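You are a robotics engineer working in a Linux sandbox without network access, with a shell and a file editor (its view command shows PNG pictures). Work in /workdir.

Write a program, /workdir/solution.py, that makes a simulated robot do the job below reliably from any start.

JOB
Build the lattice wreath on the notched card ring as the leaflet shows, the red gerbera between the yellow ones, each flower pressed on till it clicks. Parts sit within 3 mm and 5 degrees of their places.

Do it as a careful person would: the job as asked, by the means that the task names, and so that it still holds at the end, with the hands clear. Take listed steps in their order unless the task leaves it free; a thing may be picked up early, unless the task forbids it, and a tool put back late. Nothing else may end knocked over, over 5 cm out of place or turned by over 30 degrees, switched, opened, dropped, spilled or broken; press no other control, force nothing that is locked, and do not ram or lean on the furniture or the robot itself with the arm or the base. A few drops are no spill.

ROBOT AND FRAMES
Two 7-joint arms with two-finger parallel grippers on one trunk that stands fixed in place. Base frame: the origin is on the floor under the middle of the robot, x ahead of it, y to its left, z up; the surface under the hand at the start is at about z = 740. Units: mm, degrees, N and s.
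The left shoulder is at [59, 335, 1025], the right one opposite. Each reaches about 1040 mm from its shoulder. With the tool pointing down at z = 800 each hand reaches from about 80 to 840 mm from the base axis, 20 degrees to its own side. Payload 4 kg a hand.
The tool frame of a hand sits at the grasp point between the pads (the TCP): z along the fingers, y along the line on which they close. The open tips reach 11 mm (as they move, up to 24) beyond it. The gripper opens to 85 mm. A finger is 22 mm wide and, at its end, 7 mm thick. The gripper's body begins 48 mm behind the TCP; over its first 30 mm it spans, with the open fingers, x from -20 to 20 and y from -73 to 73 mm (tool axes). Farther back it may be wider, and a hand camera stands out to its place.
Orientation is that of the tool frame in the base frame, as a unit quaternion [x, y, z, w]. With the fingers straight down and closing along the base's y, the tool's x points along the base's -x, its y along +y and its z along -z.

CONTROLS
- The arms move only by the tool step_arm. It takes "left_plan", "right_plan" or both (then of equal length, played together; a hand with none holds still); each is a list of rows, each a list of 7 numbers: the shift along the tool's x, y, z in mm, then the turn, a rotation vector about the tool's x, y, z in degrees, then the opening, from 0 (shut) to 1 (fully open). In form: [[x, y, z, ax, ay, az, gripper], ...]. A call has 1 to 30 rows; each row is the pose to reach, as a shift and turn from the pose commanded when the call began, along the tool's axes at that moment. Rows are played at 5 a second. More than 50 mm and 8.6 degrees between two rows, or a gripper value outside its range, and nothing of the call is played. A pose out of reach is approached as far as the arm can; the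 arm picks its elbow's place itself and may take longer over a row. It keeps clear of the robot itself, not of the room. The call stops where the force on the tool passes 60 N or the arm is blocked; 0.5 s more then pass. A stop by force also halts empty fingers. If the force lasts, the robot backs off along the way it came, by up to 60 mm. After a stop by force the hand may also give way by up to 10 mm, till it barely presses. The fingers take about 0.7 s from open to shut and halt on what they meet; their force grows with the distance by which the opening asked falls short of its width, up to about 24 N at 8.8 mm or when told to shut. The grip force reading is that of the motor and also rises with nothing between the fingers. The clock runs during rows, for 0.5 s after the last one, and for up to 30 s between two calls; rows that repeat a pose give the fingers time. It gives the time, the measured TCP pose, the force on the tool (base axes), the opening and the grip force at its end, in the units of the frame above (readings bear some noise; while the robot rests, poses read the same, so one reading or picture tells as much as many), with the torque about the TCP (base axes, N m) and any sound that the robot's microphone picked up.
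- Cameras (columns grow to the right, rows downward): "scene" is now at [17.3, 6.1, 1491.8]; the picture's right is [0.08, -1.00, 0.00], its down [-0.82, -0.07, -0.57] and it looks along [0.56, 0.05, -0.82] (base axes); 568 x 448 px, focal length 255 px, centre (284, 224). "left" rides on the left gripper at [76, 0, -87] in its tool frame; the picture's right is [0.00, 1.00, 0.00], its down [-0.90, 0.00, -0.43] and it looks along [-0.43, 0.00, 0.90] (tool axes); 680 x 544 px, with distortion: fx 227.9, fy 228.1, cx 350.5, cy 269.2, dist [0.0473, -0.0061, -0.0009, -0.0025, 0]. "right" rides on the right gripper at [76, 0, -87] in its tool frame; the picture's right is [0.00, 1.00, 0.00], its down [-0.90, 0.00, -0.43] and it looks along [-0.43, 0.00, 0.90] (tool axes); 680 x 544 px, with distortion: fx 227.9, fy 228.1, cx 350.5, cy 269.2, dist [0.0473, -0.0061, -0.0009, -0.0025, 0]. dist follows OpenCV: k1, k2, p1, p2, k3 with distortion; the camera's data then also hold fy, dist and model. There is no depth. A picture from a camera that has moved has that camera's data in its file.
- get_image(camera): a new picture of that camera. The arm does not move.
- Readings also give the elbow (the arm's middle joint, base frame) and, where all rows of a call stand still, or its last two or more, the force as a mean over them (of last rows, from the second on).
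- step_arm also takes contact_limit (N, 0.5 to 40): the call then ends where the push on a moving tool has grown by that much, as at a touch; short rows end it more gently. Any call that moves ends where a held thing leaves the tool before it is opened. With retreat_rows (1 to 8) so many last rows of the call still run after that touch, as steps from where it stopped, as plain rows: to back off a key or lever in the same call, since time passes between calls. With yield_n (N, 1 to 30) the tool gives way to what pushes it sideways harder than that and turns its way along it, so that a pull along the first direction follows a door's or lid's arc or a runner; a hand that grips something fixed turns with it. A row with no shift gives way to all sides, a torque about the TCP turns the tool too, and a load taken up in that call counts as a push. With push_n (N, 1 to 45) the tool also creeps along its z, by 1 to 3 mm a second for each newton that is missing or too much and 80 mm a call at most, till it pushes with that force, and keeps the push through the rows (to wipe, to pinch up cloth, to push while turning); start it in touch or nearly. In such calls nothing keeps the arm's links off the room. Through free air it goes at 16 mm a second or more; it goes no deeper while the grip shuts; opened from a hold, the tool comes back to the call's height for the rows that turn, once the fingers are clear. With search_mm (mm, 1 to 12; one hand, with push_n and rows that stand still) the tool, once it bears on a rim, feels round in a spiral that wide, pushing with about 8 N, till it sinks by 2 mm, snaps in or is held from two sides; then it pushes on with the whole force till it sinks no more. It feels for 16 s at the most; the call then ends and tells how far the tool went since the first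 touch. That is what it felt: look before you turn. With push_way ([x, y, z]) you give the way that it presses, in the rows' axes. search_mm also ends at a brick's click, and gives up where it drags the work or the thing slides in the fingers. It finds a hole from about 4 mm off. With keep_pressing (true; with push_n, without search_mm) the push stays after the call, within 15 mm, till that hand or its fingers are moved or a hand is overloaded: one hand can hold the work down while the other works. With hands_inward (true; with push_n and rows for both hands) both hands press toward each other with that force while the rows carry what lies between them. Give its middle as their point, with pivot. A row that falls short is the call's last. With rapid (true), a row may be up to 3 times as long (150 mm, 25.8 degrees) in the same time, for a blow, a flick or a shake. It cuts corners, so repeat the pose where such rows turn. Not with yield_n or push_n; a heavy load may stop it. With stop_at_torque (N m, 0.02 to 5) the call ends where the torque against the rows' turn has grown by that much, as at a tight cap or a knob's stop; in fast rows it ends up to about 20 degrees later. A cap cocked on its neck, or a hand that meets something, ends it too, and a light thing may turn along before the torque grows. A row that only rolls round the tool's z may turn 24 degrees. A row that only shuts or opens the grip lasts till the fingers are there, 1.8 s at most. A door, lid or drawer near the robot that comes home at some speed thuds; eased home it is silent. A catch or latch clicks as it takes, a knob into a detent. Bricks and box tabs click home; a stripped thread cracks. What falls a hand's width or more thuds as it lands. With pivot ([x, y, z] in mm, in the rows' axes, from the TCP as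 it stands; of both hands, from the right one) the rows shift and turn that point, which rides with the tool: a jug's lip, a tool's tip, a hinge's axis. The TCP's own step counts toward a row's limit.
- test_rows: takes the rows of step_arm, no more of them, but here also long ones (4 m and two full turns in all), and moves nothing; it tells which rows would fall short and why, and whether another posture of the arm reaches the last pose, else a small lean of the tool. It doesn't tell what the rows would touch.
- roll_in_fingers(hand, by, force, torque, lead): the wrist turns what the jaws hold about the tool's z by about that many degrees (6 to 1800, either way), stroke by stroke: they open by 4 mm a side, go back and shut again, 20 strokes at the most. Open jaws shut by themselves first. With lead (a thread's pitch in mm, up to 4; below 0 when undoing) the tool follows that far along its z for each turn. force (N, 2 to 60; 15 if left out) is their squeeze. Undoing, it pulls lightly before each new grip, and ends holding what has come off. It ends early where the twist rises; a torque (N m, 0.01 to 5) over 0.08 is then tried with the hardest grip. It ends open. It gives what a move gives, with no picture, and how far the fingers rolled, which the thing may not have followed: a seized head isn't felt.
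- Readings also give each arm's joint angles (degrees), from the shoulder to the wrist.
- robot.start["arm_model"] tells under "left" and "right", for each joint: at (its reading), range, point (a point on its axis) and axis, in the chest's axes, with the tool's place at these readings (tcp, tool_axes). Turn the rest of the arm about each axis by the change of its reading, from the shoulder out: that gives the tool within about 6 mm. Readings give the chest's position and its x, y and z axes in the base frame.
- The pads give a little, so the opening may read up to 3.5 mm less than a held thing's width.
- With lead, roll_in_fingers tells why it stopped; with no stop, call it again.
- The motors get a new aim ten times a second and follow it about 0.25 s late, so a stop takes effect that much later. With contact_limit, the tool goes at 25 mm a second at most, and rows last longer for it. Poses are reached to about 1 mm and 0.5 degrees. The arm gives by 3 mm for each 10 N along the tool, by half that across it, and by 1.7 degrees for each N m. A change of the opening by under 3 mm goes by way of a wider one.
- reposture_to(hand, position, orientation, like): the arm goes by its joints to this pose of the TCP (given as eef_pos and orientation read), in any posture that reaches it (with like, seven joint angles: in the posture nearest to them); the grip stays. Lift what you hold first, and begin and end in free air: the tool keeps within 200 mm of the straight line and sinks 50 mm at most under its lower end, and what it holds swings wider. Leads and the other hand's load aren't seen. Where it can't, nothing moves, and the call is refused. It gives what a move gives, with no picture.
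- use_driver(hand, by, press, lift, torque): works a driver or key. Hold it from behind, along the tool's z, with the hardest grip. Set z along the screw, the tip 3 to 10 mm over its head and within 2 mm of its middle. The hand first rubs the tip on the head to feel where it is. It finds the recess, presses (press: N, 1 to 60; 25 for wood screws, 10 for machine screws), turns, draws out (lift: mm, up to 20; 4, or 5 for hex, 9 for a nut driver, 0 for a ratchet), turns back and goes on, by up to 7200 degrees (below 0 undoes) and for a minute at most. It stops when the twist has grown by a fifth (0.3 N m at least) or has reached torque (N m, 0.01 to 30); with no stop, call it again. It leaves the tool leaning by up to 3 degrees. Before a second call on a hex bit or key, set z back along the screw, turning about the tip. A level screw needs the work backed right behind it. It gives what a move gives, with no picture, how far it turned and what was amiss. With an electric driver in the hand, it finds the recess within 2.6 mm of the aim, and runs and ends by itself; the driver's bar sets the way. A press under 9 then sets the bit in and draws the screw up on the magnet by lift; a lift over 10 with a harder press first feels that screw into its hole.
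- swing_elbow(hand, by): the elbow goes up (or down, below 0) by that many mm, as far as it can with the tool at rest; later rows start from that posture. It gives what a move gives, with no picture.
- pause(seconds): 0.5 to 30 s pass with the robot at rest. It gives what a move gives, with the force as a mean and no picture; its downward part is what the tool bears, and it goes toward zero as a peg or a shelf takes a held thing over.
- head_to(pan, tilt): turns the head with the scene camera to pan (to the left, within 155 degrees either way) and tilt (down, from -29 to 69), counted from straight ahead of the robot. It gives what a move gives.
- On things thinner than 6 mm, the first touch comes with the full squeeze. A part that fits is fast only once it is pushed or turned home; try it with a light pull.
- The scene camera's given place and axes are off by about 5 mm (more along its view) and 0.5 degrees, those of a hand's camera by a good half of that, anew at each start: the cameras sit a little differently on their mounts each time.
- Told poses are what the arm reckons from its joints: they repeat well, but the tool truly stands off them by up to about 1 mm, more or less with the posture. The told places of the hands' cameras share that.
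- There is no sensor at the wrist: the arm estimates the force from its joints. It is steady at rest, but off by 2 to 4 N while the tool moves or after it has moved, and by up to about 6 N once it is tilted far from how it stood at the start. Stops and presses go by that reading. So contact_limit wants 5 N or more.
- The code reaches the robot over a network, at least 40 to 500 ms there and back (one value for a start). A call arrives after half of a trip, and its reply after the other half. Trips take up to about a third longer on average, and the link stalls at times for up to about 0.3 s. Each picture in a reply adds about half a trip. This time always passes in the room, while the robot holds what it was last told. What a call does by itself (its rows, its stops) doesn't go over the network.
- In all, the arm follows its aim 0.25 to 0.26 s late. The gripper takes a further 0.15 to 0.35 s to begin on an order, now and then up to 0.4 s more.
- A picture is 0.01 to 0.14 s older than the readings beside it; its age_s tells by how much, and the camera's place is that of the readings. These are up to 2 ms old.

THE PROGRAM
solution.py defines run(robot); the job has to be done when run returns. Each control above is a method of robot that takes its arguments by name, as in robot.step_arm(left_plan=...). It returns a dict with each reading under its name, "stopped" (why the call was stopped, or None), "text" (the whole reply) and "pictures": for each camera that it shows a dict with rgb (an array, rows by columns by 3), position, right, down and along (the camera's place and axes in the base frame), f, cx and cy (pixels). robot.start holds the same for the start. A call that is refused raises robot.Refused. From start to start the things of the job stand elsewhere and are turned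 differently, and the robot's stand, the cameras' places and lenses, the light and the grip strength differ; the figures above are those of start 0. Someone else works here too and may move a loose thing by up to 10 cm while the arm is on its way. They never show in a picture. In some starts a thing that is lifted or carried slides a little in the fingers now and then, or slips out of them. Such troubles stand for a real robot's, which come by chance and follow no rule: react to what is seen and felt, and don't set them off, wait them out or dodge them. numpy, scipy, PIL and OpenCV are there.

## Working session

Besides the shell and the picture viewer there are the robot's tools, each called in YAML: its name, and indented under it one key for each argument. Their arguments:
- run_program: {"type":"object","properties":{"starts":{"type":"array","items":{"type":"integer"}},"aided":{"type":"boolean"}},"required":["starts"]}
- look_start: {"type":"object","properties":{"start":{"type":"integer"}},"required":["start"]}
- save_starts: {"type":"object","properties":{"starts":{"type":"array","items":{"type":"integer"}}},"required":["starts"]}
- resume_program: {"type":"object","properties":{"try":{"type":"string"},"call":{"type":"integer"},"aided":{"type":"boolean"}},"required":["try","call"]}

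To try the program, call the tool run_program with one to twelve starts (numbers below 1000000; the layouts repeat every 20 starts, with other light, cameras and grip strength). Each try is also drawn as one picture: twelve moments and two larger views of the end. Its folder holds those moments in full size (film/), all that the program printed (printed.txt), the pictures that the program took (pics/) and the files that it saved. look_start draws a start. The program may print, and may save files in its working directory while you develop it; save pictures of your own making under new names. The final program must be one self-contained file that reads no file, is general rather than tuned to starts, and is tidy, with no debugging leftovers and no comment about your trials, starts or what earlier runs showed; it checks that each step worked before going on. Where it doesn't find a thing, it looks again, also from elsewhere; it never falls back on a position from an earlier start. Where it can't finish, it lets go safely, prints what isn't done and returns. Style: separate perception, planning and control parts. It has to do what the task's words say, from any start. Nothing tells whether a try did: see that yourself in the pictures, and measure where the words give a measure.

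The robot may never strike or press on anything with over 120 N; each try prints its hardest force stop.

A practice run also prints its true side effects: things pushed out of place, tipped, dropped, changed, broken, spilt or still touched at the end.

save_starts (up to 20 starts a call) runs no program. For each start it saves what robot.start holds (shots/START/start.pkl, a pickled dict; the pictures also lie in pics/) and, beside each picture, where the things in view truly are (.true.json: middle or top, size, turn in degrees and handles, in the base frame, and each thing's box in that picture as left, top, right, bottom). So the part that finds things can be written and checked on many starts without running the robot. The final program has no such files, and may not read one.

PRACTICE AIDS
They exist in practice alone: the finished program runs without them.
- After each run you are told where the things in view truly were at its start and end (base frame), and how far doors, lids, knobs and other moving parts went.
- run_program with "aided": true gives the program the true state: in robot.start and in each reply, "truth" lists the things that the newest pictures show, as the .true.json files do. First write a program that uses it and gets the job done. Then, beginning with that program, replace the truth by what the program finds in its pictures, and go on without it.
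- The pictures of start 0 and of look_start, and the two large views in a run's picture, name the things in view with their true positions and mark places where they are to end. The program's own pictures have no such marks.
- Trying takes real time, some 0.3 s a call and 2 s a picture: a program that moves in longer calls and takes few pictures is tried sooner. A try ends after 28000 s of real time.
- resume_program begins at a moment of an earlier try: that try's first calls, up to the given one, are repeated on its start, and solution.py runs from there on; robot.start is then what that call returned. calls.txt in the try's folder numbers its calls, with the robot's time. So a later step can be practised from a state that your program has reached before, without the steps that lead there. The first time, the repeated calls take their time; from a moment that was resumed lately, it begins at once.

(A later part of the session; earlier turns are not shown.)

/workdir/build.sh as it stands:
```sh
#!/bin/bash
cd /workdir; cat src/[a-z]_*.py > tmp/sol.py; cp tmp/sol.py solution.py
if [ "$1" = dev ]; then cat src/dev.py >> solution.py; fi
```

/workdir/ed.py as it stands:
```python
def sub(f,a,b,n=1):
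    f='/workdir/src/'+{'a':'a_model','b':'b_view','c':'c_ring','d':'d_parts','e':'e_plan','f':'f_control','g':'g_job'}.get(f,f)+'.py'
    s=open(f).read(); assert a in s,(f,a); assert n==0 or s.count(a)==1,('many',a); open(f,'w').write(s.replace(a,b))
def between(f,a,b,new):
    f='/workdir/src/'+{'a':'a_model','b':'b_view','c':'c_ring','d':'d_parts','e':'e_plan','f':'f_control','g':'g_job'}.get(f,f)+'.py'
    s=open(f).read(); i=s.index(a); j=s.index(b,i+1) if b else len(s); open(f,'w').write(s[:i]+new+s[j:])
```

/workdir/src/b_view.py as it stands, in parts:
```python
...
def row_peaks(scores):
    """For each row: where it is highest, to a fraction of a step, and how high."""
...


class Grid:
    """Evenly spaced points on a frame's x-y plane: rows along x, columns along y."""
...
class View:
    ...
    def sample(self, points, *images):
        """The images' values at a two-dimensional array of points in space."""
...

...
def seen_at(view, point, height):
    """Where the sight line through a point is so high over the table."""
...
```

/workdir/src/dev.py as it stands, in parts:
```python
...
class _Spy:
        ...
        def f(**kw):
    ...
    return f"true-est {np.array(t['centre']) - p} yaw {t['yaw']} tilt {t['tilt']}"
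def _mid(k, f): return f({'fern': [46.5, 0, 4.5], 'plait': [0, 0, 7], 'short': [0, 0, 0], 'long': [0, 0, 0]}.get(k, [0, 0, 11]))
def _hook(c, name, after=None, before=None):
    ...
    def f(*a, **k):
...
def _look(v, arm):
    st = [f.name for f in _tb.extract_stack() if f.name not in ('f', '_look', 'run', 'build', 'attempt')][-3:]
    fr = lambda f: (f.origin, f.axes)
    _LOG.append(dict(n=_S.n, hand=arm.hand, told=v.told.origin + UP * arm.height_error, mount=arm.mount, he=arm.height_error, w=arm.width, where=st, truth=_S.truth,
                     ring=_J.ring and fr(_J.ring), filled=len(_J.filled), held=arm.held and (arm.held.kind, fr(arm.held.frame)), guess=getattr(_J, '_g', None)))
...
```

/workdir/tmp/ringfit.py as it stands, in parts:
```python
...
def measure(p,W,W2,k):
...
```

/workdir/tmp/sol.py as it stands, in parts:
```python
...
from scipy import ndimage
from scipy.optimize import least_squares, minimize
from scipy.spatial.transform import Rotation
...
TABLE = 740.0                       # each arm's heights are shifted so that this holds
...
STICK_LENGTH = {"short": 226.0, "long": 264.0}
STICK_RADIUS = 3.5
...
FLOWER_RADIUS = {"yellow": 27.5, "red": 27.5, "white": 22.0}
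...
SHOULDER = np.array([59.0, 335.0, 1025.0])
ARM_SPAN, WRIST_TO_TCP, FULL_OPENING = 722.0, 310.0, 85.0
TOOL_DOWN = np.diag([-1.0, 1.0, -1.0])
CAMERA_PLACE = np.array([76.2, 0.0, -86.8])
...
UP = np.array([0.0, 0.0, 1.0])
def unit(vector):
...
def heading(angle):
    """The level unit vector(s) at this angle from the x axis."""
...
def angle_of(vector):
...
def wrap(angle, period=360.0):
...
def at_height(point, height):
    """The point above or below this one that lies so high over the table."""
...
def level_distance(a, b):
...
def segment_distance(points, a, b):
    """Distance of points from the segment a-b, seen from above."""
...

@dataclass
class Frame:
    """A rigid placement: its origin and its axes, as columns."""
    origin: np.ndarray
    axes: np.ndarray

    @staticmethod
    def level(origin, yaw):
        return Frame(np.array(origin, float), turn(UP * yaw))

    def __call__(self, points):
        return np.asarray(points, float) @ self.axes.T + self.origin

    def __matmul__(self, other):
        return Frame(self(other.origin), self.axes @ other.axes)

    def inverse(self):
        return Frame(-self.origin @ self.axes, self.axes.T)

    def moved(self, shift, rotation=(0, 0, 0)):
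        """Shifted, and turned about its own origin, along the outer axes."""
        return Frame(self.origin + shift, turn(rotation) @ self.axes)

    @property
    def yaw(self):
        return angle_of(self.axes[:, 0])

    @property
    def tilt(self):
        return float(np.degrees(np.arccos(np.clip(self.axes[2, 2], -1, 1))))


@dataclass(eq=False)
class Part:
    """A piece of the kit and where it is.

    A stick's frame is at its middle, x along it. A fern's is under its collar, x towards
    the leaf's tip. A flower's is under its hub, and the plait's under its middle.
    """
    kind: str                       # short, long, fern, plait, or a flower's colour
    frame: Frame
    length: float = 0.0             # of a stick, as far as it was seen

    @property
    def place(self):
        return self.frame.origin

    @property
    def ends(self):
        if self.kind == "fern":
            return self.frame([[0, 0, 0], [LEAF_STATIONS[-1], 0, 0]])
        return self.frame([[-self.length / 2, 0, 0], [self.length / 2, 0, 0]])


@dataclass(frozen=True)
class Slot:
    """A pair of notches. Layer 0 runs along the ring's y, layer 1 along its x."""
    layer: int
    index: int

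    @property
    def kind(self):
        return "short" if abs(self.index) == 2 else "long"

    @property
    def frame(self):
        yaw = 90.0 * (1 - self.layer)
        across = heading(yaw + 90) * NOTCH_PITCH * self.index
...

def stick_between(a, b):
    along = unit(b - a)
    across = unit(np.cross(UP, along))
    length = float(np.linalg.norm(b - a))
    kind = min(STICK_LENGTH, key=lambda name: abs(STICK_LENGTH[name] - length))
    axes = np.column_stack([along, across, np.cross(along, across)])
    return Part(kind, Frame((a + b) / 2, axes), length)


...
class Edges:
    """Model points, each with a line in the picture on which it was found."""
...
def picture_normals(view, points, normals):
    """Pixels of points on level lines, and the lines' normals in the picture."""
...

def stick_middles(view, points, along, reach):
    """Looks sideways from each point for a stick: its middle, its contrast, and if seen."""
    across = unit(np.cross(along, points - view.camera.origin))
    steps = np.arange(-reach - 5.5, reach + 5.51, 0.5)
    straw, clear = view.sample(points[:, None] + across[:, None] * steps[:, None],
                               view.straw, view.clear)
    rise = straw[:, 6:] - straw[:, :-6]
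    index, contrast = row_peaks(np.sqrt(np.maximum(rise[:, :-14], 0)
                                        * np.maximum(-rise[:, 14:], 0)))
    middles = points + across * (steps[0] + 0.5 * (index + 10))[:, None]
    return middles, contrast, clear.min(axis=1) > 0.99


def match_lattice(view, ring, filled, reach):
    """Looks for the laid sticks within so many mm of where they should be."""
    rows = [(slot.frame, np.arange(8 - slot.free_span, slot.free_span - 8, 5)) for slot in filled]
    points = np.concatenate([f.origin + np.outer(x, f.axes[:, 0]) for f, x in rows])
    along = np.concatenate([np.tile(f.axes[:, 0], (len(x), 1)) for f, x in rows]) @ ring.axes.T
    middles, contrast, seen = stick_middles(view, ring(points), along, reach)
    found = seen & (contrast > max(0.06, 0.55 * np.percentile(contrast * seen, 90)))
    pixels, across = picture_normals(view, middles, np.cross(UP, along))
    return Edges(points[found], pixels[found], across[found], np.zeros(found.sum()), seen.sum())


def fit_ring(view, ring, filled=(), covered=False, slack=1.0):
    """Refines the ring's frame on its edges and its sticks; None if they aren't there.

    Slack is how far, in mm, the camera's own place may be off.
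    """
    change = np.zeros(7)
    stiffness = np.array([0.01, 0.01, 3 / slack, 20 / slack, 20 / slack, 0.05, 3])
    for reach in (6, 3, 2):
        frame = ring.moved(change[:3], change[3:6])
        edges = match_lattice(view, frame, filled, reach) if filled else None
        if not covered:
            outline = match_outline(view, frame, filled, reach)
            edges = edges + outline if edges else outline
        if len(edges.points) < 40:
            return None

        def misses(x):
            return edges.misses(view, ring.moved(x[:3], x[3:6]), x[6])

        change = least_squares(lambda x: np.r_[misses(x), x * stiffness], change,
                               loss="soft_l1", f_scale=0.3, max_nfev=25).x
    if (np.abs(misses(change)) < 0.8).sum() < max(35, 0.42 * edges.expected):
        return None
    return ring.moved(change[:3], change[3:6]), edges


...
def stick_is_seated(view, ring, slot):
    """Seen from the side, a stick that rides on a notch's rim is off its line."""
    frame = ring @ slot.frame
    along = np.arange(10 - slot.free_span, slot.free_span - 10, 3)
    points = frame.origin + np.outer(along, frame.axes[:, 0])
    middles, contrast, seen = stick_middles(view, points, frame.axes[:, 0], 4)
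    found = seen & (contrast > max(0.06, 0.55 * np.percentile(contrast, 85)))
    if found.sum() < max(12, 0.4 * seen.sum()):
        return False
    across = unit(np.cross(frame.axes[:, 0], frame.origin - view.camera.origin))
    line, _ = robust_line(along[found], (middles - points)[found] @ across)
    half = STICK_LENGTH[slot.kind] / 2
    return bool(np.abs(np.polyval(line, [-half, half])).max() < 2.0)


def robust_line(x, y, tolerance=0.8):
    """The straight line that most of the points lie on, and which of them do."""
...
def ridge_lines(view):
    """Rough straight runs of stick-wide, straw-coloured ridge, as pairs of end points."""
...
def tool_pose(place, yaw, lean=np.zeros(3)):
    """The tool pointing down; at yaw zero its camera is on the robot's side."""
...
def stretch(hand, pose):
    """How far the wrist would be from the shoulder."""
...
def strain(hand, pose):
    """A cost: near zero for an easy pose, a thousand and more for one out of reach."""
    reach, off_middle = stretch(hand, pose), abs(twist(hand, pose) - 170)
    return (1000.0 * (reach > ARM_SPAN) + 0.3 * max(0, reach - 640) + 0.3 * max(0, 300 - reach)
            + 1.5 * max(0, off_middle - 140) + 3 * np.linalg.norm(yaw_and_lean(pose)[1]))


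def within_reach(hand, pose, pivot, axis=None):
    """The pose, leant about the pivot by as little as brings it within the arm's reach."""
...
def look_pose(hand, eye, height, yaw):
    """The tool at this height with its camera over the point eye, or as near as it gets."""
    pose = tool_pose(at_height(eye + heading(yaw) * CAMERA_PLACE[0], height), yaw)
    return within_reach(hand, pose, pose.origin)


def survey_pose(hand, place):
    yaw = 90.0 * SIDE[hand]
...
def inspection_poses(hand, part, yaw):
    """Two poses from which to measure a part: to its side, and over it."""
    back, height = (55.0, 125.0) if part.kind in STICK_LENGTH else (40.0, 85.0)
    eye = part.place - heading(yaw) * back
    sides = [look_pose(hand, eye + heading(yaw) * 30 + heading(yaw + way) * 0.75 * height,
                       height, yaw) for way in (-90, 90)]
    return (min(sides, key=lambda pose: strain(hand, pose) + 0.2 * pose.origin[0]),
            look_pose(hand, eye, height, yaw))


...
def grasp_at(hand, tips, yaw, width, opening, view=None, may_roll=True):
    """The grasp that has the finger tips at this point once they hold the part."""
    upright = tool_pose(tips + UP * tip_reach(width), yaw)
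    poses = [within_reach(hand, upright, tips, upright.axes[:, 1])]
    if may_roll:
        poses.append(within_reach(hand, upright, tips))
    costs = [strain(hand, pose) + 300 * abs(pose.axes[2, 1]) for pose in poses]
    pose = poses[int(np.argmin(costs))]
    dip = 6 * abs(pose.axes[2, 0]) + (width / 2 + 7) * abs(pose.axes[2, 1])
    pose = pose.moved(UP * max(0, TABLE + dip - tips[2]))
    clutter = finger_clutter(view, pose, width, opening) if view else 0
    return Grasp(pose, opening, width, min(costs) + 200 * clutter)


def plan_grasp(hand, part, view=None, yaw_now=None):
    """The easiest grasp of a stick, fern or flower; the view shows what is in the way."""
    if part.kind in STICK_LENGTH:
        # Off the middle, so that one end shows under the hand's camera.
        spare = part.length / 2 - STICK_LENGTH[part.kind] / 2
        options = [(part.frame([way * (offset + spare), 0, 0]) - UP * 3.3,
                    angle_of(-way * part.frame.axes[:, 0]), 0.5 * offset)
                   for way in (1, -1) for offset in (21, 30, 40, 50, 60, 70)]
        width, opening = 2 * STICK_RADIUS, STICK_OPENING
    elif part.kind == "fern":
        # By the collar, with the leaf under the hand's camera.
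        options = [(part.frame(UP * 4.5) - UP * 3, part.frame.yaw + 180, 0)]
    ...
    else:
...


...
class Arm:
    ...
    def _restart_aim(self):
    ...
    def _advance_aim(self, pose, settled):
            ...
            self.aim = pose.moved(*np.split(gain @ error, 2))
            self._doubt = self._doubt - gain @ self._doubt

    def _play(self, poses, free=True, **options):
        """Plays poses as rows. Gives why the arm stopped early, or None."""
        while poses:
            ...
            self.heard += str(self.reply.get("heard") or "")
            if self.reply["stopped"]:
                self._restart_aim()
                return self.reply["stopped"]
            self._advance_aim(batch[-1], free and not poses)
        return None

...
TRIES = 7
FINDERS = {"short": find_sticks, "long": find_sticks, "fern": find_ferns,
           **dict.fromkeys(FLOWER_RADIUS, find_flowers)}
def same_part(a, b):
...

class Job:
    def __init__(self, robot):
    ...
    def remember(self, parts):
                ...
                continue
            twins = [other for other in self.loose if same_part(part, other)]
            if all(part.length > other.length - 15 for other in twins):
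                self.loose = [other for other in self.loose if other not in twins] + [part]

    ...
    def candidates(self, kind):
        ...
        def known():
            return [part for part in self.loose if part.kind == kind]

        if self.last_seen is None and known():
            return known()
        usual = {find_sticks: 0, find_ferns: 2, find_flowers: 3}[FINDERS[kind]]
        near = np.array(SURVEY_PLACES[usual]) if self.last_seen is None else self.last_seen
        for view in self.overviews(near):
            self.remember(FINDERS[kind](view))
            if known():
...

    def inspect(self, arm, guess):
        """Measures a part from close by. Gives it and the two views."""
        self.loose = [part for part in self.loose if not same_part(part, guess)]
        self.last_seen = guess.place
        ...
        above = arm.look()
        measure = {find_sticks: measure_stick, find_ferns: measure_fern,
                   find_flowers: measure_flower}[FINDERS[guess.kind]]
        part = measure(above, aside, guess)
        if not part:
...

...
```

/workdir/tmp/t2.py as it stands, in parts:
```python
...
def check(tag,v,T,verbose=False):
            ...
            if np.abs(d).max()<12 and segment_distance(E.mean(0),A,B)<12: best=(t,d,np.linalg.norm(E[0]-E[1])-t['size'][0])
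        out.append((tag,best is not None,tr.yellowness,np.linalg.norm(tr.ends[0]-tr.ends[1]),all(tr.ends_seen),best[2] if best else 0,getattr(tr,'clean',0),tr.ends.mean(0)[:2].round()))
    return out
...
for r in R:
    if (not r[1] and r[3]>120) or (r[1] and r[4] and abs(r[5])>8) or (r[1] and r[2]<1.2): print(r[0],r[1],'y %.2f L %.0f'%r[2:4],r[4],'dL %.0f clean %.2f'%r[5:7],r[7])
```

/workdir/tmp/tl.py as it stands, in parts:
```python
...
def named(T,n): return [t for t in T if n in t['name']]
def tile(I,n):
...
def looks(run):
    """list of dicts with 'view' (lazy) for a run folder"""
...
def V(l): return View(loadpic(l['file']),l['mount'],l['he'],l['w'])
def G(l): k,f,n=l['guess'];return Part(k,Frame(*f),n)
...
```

View /workdir/tmp/o.png

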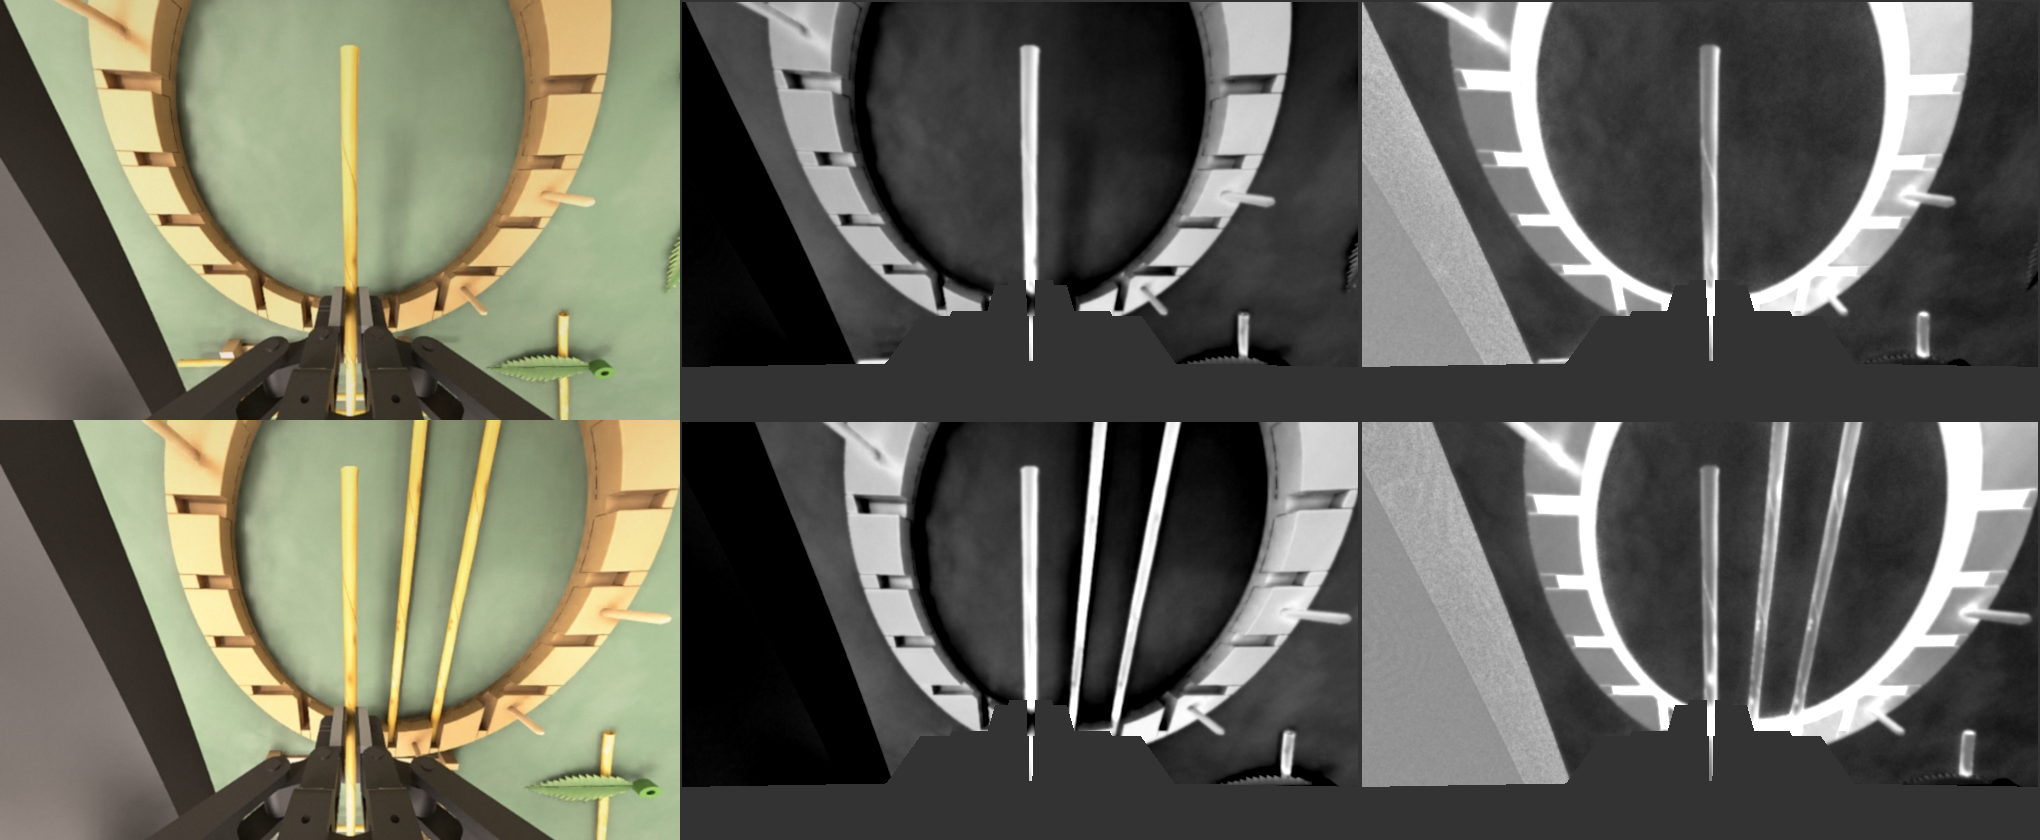

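```bash
cd /workdir && cat > tmp/e1.py <<'EOF'
import sys;sys.path.insert(0,'/workdir')
from ed import *
between('c','def stick_middles','def fit_ring','''def stick_middles(view, points, along, reach):
    """Looks sideways from each point for a stick: its middle, if found, and if in sight."""
    across = unit(np.cross(along, points - view.camera.origin))
    steps = np.arange(-reach - 5.5, reach + 5.51, 0.5)
    straw, clear = view.sample(points[:, None] + across[:, None] * steps[:, None],
                               view.straw, view.clear)
    rise = straw[:, 6:] - straw[:, :-6]
    up, down = np.maximum(rise[:, :-14], 0), np.maximum(-rise[:, 14:], 0)
    index, contrast = row_peaks(2 * up * down / (up + down + 1e-6))
    middles = points + across * (steps[0] + 0.5 * (index + 10))[:, None]
    seen = clear.min(axis=1) > 0.99
    return middles, seen & (contrast > max(0.15, 0.55 * np.percentile(contrast * seen, 94))), seen


def match_lattice(view, ring, filled, reach):
    """Looks for the laid sticks within so many mm of where they should be."""
    rows = [(slot.frame, np.arange(8 - slot.free_span, slot.free_span - 8, 5)) for slot in filled]
    points = np.concatenate([f.origin + np.outer(x, f.axes[:, 0]) for f, x in rows])
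    along = np.concatenate([np.tile(f.axes[:, 0], (len(x), 1)) for f, x in rows]) @ ring.axes.T
    middles, found, seen = stick_middles(view, ring(points), along, reach)
    pixels, across = picture_normals(view, middles, np.cross(UP, along))
    return Edges(points[found], pixels[found], across[found], np.zeros(found.sum()), seen.sum())


''')
sub('c','''    middles, contrast, seen = stick_middles(view, points, frame.axes[:, 0], 4)
    found = seen & (contrast > max(0.06, 0.55 * np.percentile(contrast, 85)))
''','''    middles, found, seen = stick_middles(view, points, frame.axes[:, 0], 4)
''')
between('d','@dataclass\nclass Trace','# =====','''@dataclass
class Trace:
    """A stick as one view shows it; its height is only assumed."""
    ends: np.ndarray
    whole: bool                     # neither end is out of sight
    yellowness: float               # over one for a stick, about a half for the rack


def end_overhang(view, end, along):
    """By how much a stick's round end seems to stand out when it is seen at a slant."""
    ray = unit(end - view.camera.origin)
    return 0.93 * STICK_RADIUS * abs(ray @ along) / np.linalg.norm(np.cross(ray, along))


def trace_stick(view, a, b, reach=4.0):
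    """Follows the stick that lies about from a to b, to its ends."""
    middle, along, half = (a + b) / 2, unit(b - a), np.linalg.norm(b - a) / 2
    stations = np.arange(-half - 30, half + 30, 2.5)
    for span in (reach, 2.5):
        points = middle + np.outer(stations, along)
        middles, found, _ = stick_middles(view, points, along, span)
        if found.sum() < 12:
            return None
        across = unit(np.cross(along, middle - view.camera.origin))
        (slope, shift), on_line = robust_line(stations[found], (middles - points)[found] @ across)
        middle, along = middle + across * shift, unit(along + across * slope)
    strip = Grid(Frame(middle, np.column_stack([along, across, UP])), half + 170, 7.5, 2)
    straw, *others = view.sample(strip.points, view.straw, view.warm, view.rich, view.leafy,
                                 view.clear)
    core, warm, rich, leafy, clear = (values[:, np.abs(strip.y) <= 2].mean(axis=1)
                                      for values in (straw, *others))
    contrast = core - straw[:, np.abs(strip.y) >= 6].min(axis=1)
    sure = np.searchsorted(strip.x, stations[found][on_line])
    solid = core > np.median(core[sure] - 0.5 * contrast[sure])
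    hidden = ndimage.binary_dilation((clear < 0.99) | (leafy > 0.3), iterations=8)
    runs, _ = ndimage.label(solid | hidden | (warm > np.median(warm[sure])))
    run = np.flatnonzero(solid & (contrast > 0.4 * np.median(contrast[sure]))
                         & (runs == np.bincount(runs[sure]).argmax()))
    if len(run) < 80:
        return None
    ends = [end + way * along * end_overhang(view, end, along)
            for end, way in zip(middle + np.outer(strip.x[run[[0, -1]]], along), (1, -1))]
    whole = all(clear[max(0, i - 6):i + 7].min() > 0.99 for i in run[[0, -1]])
    return Trace(np.array(ends), whole, float(rich[run].mean() / max(warm[run].mean(), 0.01)))


def find_sticks(view):
    sticks = []
    for a, b in ridge_lines(view):
        trace = trace_stick(view, a, b)
        if not trace or trace.yellowness < 0.9:
            continue
        stick = stick_between(*(seen_at(view, end, 10) for end in trace.ends), trace.whole)
        around = view.sample(Grid(stick.frame, stick.length / 2, 25, 0.5).points, view.bare)
        if stick.length > 120 and around.mean() > 0.15 and not any(map(stick.is_at, sticks)):
            sticks.append(stick)
    return sticks


def measure_stick(above, aside, guess):
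    """A stick's pose, from a view from over it and one from the side."""
    trace = trace_stick(above, *guess.ends, reach=11)
    if not trace or trace.yellowness < 0.75:
        return None
    best_score, best = 0.0, None
    shares = np.linspace(0, 1, 80)[:, None]
    heights = np.arange(2.0, 40, 1.5)
    low, high = (np.array([seen_at(above, end, h) for h in heights]) for end in trace.ends)
    across = unit(np.cross(UP, high[0] - low[0])) * 6
    for start in low:
        lines = start + shares * (high - start)[:, None]
        on, left, right = (aside.sample(lines + k * across, aside.straw) for k in (0, 1, -1))
        scores = (np.maximum(on - np.maximum(left, right), 0) ** 2).mean(axis=1)
        if scores.max() > best_score:
            best_score, best = scores.max(), (start, high[scores.argmax()])
    second = best and trace_stick(aside, *best, reach=3)
    if not second:
        return None
    normal = np.cross(*(second.ends - aside.camera.origin))
    rays = trace.ends - above.camera.origin
    depths = (aside.camera.origin - above.camera.origin) @ normal / (rays @ normal)
    stick = stick_between(*(above.camera.origin + rays * depths[:, None]), trace.whole)
    return stick if stick.length > 120 and stick.ends[:, 2].min() > TABLE - 3 else None


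def covered_points(view, stick):
    """The points of a stick at which something lies on it."""
    strip = Grid(stick.frame, stick.length / 2 + 8, 1.5, 1)
    straw, leafy, clear = (values.mean(axis=1) for values in
                           view.sample(strip.points, view.straw, view.leafy, view.clear))
    inside = np.abs(strip.x) < stick.length / 2 - 3
    missing = (straw < 0.4 * np.median(straw)) & (clear > 0.99)
    cut_short = stick.length < STICK_LENGTH.get(stick.kind, np.inf) - 4
    return strip.points[missing & (inside | (cut_short & (leafy > 0.5))), 1]


def held_stick_end(view, stick):
    """How far from the stick's assumed middle its end under the camera is, or None.

    The end has to show against the table.
    """
    along = stick.frame.axes[:, 0]
    across = unit(np.cross(along, stick.place - view.camera.origin))
    strip = Grid(Frame(stick.place + along * 110, np.column_stack([along, across, UP])), 60, 7, 4)
    straw, clear = view.sample(strip.points, view.straw, view.clear)
    profile = (straw[:, np.abs(strip.y) <= 2].mean(axis=1)
               - straw[:, np.abs(strip.y) >= 5.5].mean(axis=1))
    seen = clear.min(axis=1) > 0.99
    level = np.percentile(profile * seen, 85)
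    end = np.cumsum(seen * ((profile > 0.45 * level) - 0.45)).argmax()
    if level < 0.15 or not 20 < end < len(profile) - 20 or not seen[end + 8]:
        return None
    window = profile[end - 16:end + 17]
    index, _ = row_peaks((window[:-5] - window[5:])[None])
    reach = 110 + strip.x[end] + (index[0] - 13.5) / strip.scale
    return float(reach - end_overhang(view, stick.place + along * reach, along))


''')
sub('a','''    kind: str                       # short, long, fern, plait, or a flower's colour''','''    kind: str                       # short, long, stick (either), fern, plait, or a colour''')
sub('a','''    @property
    def ends(self):''','''    @property
    def family(self):
        return family_of(self.kind)

    @property
    def ends(self):''')
sub('a','''        return self.frame([[-self.length / 2, 0, 0], [self.length / 2, 0, 0]])
''','''        return self.frame([[-self.length / 2, 0, 0], [self.length / 2, 0, 0]])

    def is_at(self, other):
        """Whether the two are sightings of the same thing."""
        if self.family != other.family:
            return False
        if self.family != "stick":
            return level_distance(self.place, other.place) < 25
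        apart = min(segment_distance(self.place, *other.ends),
                    segment_distance(other.place, *self.ends))
        return apart < 12 and abs(wrap(self.frame.yaw - other.frame.yaw, 180)) < 8


def family_of(kind):
    return "stick" if kind in STICK_LENGTH else "flower" if kind in FLOWER_RADIUS else kind
''')
sub('a','def stick_between(a, b):','def stick_between(a, b, whole):')
sub('a','''    kind = min(STICK_LENGTH, key=lambda name: abs(STICK_LENGTH[name] - length))
''','''    kind = next((name for name, full in STICK_LENGTH.items() if whole and abs(full - length) < 13),
                "stick")
''')
sub('a','from scipy.optimize import least_squares, minimize','from scipy.optimize import least_squares')
sub('a','ARM_SPAN, WRIST_TO_TCP, FULL_OPENING = 722.0, 310.0, 85.0','''ARM_FOLDED, ARM_SPAN = 285.0, 722.0 # how near to the shoulder, and how far, the wrist gets
WRIST_TO_TCP, FULL_OPENING = 310.0, 85.0''')
sub('e','''    return (1000.0 * (reach > ARM_SPAN) + 0.3 * max(0, reach - 640) + 0.3 * max(0, 300 - reach)
''','''    return (1000.0 * (not ARM_FOLDED < reach < ARM_SPAN) + 0.3 * max(0, reach - 640, 320 - reach)
''')
sub('e','''    pose = tool_pose(at_height(eye + heading(yaw) * CAMERA_PLACE[0], height), yaw)
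    return within_reach(hand, pose, pose.origin)
''','''    pose = tool_pose(at_height(eye + heading(yaw) * CAMERA_PLACE[0], height), yaw)
    while stretch(hand, pose) < ARM_FOLDED + 5:
        pose = pose.moved([5, 0, 0])
    return within_reach(hand, pose, pose.origin)
''')
sub('e','''    back, height = (55.0, 125.0) if part.kind in STICK_LENGTH else (40.0, 85.0)
    eye = part.place - heading(yaw) * back
    sides = [look_pose(hand, eye + heading(yaw) * 30 + heading(yaw + way) * 0.75 * height,
                       height, yaw) for way in (-90, 90)]
''','''    height = 185.0 if part.family == "stick" else 85.0
    eye = part.place - heading(yaw) * 36
    sides = [look_pose(hand, eye + heading(yaw + way) * (40 + height / 2), height, yaw)
             for way in (-90, 90)]
''')
sub('e','''    if part.kind in STICK_LENGTH:
        # Off the middle, so that one end shows under the hand's camera.
        spare = part.length / 2 - STICK_LENGTH[part.kind] / 2
        options = [(part.frame([way * (offset + spare), 0, 0]) - UP * 3.3,
                    angle_of(-way * part.frame.axes[:, 0]), 0.5 * offset)
                   for way in (1, -1) for offset in (21, 30, 40, 50, 60, 70)]
''','''    if part.family == "stick":
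        # Off the middle, so that one end shows under the hand's camera, and best so that
        # the fingers will come down between the sticks of the first layer.
        options = [(part.frame([way * offset, 0, 0]) - UP * 5,
                    angle_of(-way * part.frame.axes[:, 0]), cost)
                   for way in (1, -1) for offset, cost in ((20, 0), (32, 25), (44, 30), (56, 20))]
''')
sub('e','''    if part.kind in STICK_LENGTH:
        along =''','''    if part.family == "stick":
        along =''')
sub('e','''TABLE + dip - tips[2]''','''TABLE + 0.3 + dip - tips[2]''')
sub('f','''            self._doubt = self._doubt - gain @ self._doubt
''','''            self._doubt = self._doubt - gain @ self._doubt
        else:
            self._restart_aim()
''')
sub('f','''            if self.reply["stopped"]:
                self._restart_aim()
                return self.reply["stopped"]
''','''            if self.reply["stopped"] or "out of reach" in self.reply["text"]:
                self._restart_aim()
                return self.reply["stopped"] or "out of reach"
''')
between('g','FINDERS =','class Job','''FINDERS = {"stick": find_sticks, "fern": find_ferns, "flower": find_flowers}
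MEASURERS = {"stick": measure_stick, "fern": measure_fern, "flower": measure_flower}


''')
sub('g','twins = [other for other in self.loose if same_part(part, other)]','twins = [other for other in self.loose if part.is_at(other)]')
sub('g','''            if all(part.length > other.length - 15 for other in twins):''','''            if part.kind != "stick" or all(other.kind == "stick" for other in twins):''')
sub('g','''        if part.kind in STICK_LENGTH:
            return any(same_part(part, Part(slot.kind, self.ring @ slot.frame, 200))''','''        if part.family == "stick":
            return any(part.is_at(Part(slot.kind, self.ring @ slot.frame, 200))''')
sub('g','''            return [part for part in self.loose if part.kind == kind]
''','''            return ([part for part in self.loose if part.kind == kind]
                    or [part for part in self.loose if part.kind == family_of(kind)])
''')
sub('g','''        usual = {find_sticks: 0, find_ferns: 2, find_flowers: 3}[FINDERS[kind]]''','''        usual = {"stick": 0, "fern": 2, "flower": 3}[family_of(kind)]''')
sub('g','FINDERS[kind](view)','FINDERS[family_of(kind)](view)')
sub('g','if not same_part(part, guess)]','if not part.is_at(guess)]')
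sub('g','''        measure = {find_sticks: measure_stick, find_ferns: measure_fern,
                   find_flowers: measure_flower}[FINDERS[guess.kind]]
        part = measure(above, aside, guess)''','''        part = MEASURERS[guess.family](above, aside, guess)''')
sub('dev',"def _mid(k, f): return f({'fern'","def _mid(k, f): return f({'stick': [0, 0, 0], 'fern'")
sub('dev',"told=v.told.origin + UP * arm.height_error,","told=v.told.origin + UP * arm.height_error, aim=fr(arm.aim), meas=fr(arm.measured),")
EOF
python tmp/e1.py && ./build.sh dev && cd tmp && sed -i 's/all(tr.ends_seen)/tr.whole/; s/(not r\[1\] and r\[3\]>120)/(not r[1] and r[3]>120 and r[2]>0.55)/' t2.py && python t2.py && cat > t3.py <<'EOF'
from tl import *
for run in sys.argv[1:]:
  L=looks(run);ns=list(L)
  for a,b in zip(ns,ns[1:]):
    if L[a]['where'][-1]==L[b]['where'][-1]=='inspect' and (L[a]['guess'][1][0]==L[b]['guess'][1][0]).all() and G(L[a]).family=='stick':
        p=measure_stick(V(L[b]),V(L[a]),G(L[b]))
        if not p: print(b,None,G(L[b]).place);continue
        t=min(named(L[b]['truth'],'stick'),key=lambda t:np.linalg.norm(t['centre']-p.place))
        print(b,p.kind,t['centre']-p.place,'L %.1f tilt %.1f yaw %.1f'%(p.length,p.frame.tilt,wrap(p.frame.yaw-t['yaw'],180)),len(covered_points(V(L[b]),p)))
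EOF
python t3.py 008
```

```text
true 368 [1.2  1.21 1.29 1.54 1.98]
clean [0. 0. 0. 0. 0.]
s11 True y 2.23 L 234 True dL 9 clean 0.00 [ 612. -167.]
s11 False y 1.48 L 230 True dL 0 clean 0.00 [ 382. -538.]
n86 False y 0.60 L 275 True dL 0 clean 0.00 [ 455. -259.]
n120 True y 1.20 L 232 True dL 1 clean 0.00 [ 368. -361.]
39 long [-1.19  0.82  0.33] L 265.3 tilt 0.0 yaw 0.4 0
55 stick [-1.13 -0.48 -0.36] L 264.4 tilt 0.0 yaw 0.3 0
65 long [-0.86  0.77 -0.91] L 263.6 tilt 0.2 yaw 0.1 0
70 long [-0.58  0.12 -0.38] L 263.9 tilt 0.0 yaw 0.1 0
80 long [-0.74 -0.13 -0.25] L 264.2 tilt 0.1 yaw -0.2 0
90 long [ 0.33  0.77 -1.09] L 262.7 tilt 0.2 yaw 0.7 0
95 long [-1.24 -0.06 -0.95] L 262.7 tilt 0.1 yaw 0.7 0
105 long [-0.89  0.6  -0.33] L 264.9 tilt 0.4 yaw 0.6 0
110 long [-0.52  0.29 -0.63] L 264.5 tilt 0.3 yaw 0.6 0
114 long [0.29 0.17 0.03] L 264.5 tilt 0.0 yaw 0.6 0
124 long [-0.02  0.14 -0.51] L 263.8 tilt 0.1 yaw 0.4 0
140 long [ 0.35 -0.58 -0.22] L 264.5 tilt 0.3 yaw 0.3 0
144 long [-0.47 -0.76 -0.68] L 263.0 tilt 0.0 yaw 0.3 0
154 long [ 0.45 -0.61 -0.2 ] L 264.6 tilt 0.3 yaw 0.1 0
158 long [ 0.17 -0.3  -0.57] L 264.4 tilt 0.2 yaw 0.1 0
162 long [-0.16 -0.33 -0.05] L 264.3 tilt 0.0 yaw 0.1 0
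172 long [ 0.18 -0.33 -0.64] L 264.5 tilt 0.4 yaw 0.2 0
176 long [-0.28 -0.36 -0.83] L 264.5 tilt 0.2 yaw 0.2 0
180 long [-0.33 -0.45  0.74] L 264.9 tilt 0.0 yaw 0.2 0
190 long [-0.02 -0.35 -1.43] L 263.3 tilt 0.1 yaw 0.0 0
206 None [ 441.44 -184.62  753.11]
212 None [ 290.83 -223.79  750.  ]
218 short [-0.34  0.33 -1.84] L 225.6 tilt 0.0 yaw 0.1 26
232 None [ 459.39 -211.02  750.  ]
236 short [-0.47  0.03 -1.8 ] L 225.2 tilt 0.0 yaw 0.2 26
250 short [-0.36 -0.04 -2.03] L 225.4 tilt 0.1 yaw 0.1 26
264 short [-0.49 -0.47 -3.89] L 223.5 tilt 0.2 yaw 0.2 25
278 short [-0.47 -0.43 -1.58] L 225.3 tilt 0.1 yaw 0.1 27
```

run_program:
  starts: [0,19]
  aided: true

```text
start 0: the program ran to its end; ended at 777 s after 496 calls; force stops 0; side effects: none; picture: runs/009_start0/film.png
truly, at the start (base frame, mm): notched card ring middle [397.0, 50.0, 766.0], turned -90.0 degrees; long lattice stick middle [365.0, -127.0, 757.0], turned 1.0 degrees; long lattice stick middle [366.0, -154.0, 757.0], turned 1.0 degrees; long lattice stick middle [367.0, -181.0, 757.0], turned 1.0 degrees; short lattice stick middle [369.0, -289.0, 757.0], turned 1.0 degrees; short lattice stick middle [635.0, -183.0, 743.0], turned 111.0 degrees; long lattice stick middle [367.0, -208.0, 757.0], turned 1.0 degrees; long lattice stick middle [368.0, -235.0, 757.0], turned 1.0 degrees; long lattice stick middle [368.0, -262.0, 757.0], turned 1.0 degrees; short lattice stick middle [370.0, -343.0, 757.0], turned 1.0 degrees; short lattice stick middle [441.0, -473.0, 743.0], turned 166.0 degrees; bronze plait middle [405.0, 377.0, 747.0], turned -89.0 degrees; fern sprig middle [601.0, 145.0, 744.0], turned 90.0 degrees; fern sprig middle [669.0, -1.0, 744.0], turned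 -87.0 degrees; fern sprig middle [597.0, -142.0, 749.0], turned -169.0 degrees; fern sprig middle [637.0, -280.0, 744.0], turned 153.0 degrees
truly, at the end (base frame, mm): notched card ring middle [399.0, 50.0, 766.0], turned -90.0 degrees; long lattice stick middle [399.0, 49.0, 748.0], turned -90.0 degrees; long lattice stick middle [437.0, 50.0, 748.0], turned -90.0 degrees; long lattice stick middle [361.0, 49.0, 748.0], turned 90.0 degrees; short lattice stick middle [324.0, 49.0, 748.0], turned 90.0 degrees; short lattice stick middle [475.0, 50.0, 748.0], turned 90.0 degrees; long lattice stick middle [399.0, 50.0, 755.0], turned 0.0 degrees; long lattice stick middle [400.0, 12.0, 755.0], turned 0.0 degrees; long lattice stick middle [400.0, 88.0, 755.0], turned 0.0 degrees; short lattice stick middle [400.0, -26.0, 755.0], turned 0.0 degrees; short lattice stick middle [400.0, 126.0, 755.0], turned -180.0 degrees; bronze plait middle [400.0, 49.0, 767.0], turned -90.0 degrees; fern sprig middle [271.0, 62.0, 778.0], turned -106.0 degrees; fern sprig middle [373.0, -77.0, 778.0], turned 178.0 degrees; fern sprig middle [526.0, 77.0, 778.0], turned 93.0 degrees; fern sprig middle [386.0, 178.0, 778.0], turned 16.0 degrees

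start 19: the program ran to its end; ended at 632 s after 408 calls; force stops 0; side effects: none; picture: runs/009_start19/film.png
truly, at the start (base frame, mm): notched card ring middle [447.0, -50.0, 766.0], turned -90.0 degrees; long lattice stick middle [424.0, -233.0, 757.0], turned -4.0 degrees; long lattice stick middle [422.0, -260.0, 757.0], turned -4.0 degrees; long lattice stick middle [420.0, -287.0, 757.0], turned -4.0 degrees; short lattice stick middle [393.0, -598.0, 743.0], turned 11.0 degrees; short lattice stick middle [708.0, -404.0, 747.0], turned -49.0 degrees; long lattice stick middle [418.0, -314.0, 757.0], turned -4.0 degrees; long lattice stick middle [417.0, -341.0, 757.0], turned -4.0 degrees; long lattice stick middle [415.0, -368.0, 757.0], turned -4.0 degrees; short lattice stick middle [409.0, -449.0, 757.0], turned -4.0 degrees; short lattice stick middle [407.0, -476.0, 757.0], turned -4.0 degrees; bronze plait middle [434.0, 281.0, 747.0], turned -88.0 degrees; fern sprig middle [649.0, 283.0, 744.0], turned 57.0 degrees; fern sprig middle [674.0, -127.0, 744.0], turned -128.0 degrees; fern sprig middle [589.0, -268.0, 744.0], turned -69.0 degrees; fern sprig middle [727.0, -373.0, 744.0], turned 33.0 degrees
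truly, at the end (base frame, mm): notched card ring middle [451.0, -50.0, 766.0], turned -89.0 degrees; long lattice stick middle [452.0, -50.0, 748.0], turned 91.0 degrees; long lattice stick middle [489.0, -50.0, 748.0], turned 91.0 degrees; long lattice stick middle [414.0, -51.0, 748.0], turned 91.0 degrees; short lattice stick middle [451.0, 26.0, 755.0], turned 1.0 degrees; short lattice stick middle [528.0, -49.0, 748.0], turned -89.0 degrees; long lattice stick middle [451.0, -50.0, 755.0], turned 1.0 degrees; long lattice stick middle [452.0, -88.0, 755.0], turned 1.0 degrees; long lattice stick middle [451.0, -12.0, 755.0], turned 1.0 degrees; short lattice stick middle [376.0, -51.0, 748.0], turned 91.0 degrees; short lattice stick middle [453.0, -126.0, 755.0], turned 1.0 degrees; bronze plait middle [453.0, -49.0, 767.0], turned -89.0 degrees; fern sprig middle [323.0, -38.0, 778.0], turned -105.0 degrees; fern sprig middle [438.0, 78.0, 778.0], turned 16.0 degrees; fern sprig middle [426.0, -177.0, 778.0], turned 179.0 degrees; fern sprig middle [578.0, -23.0, 778.0], turned 93.0 degrees
```

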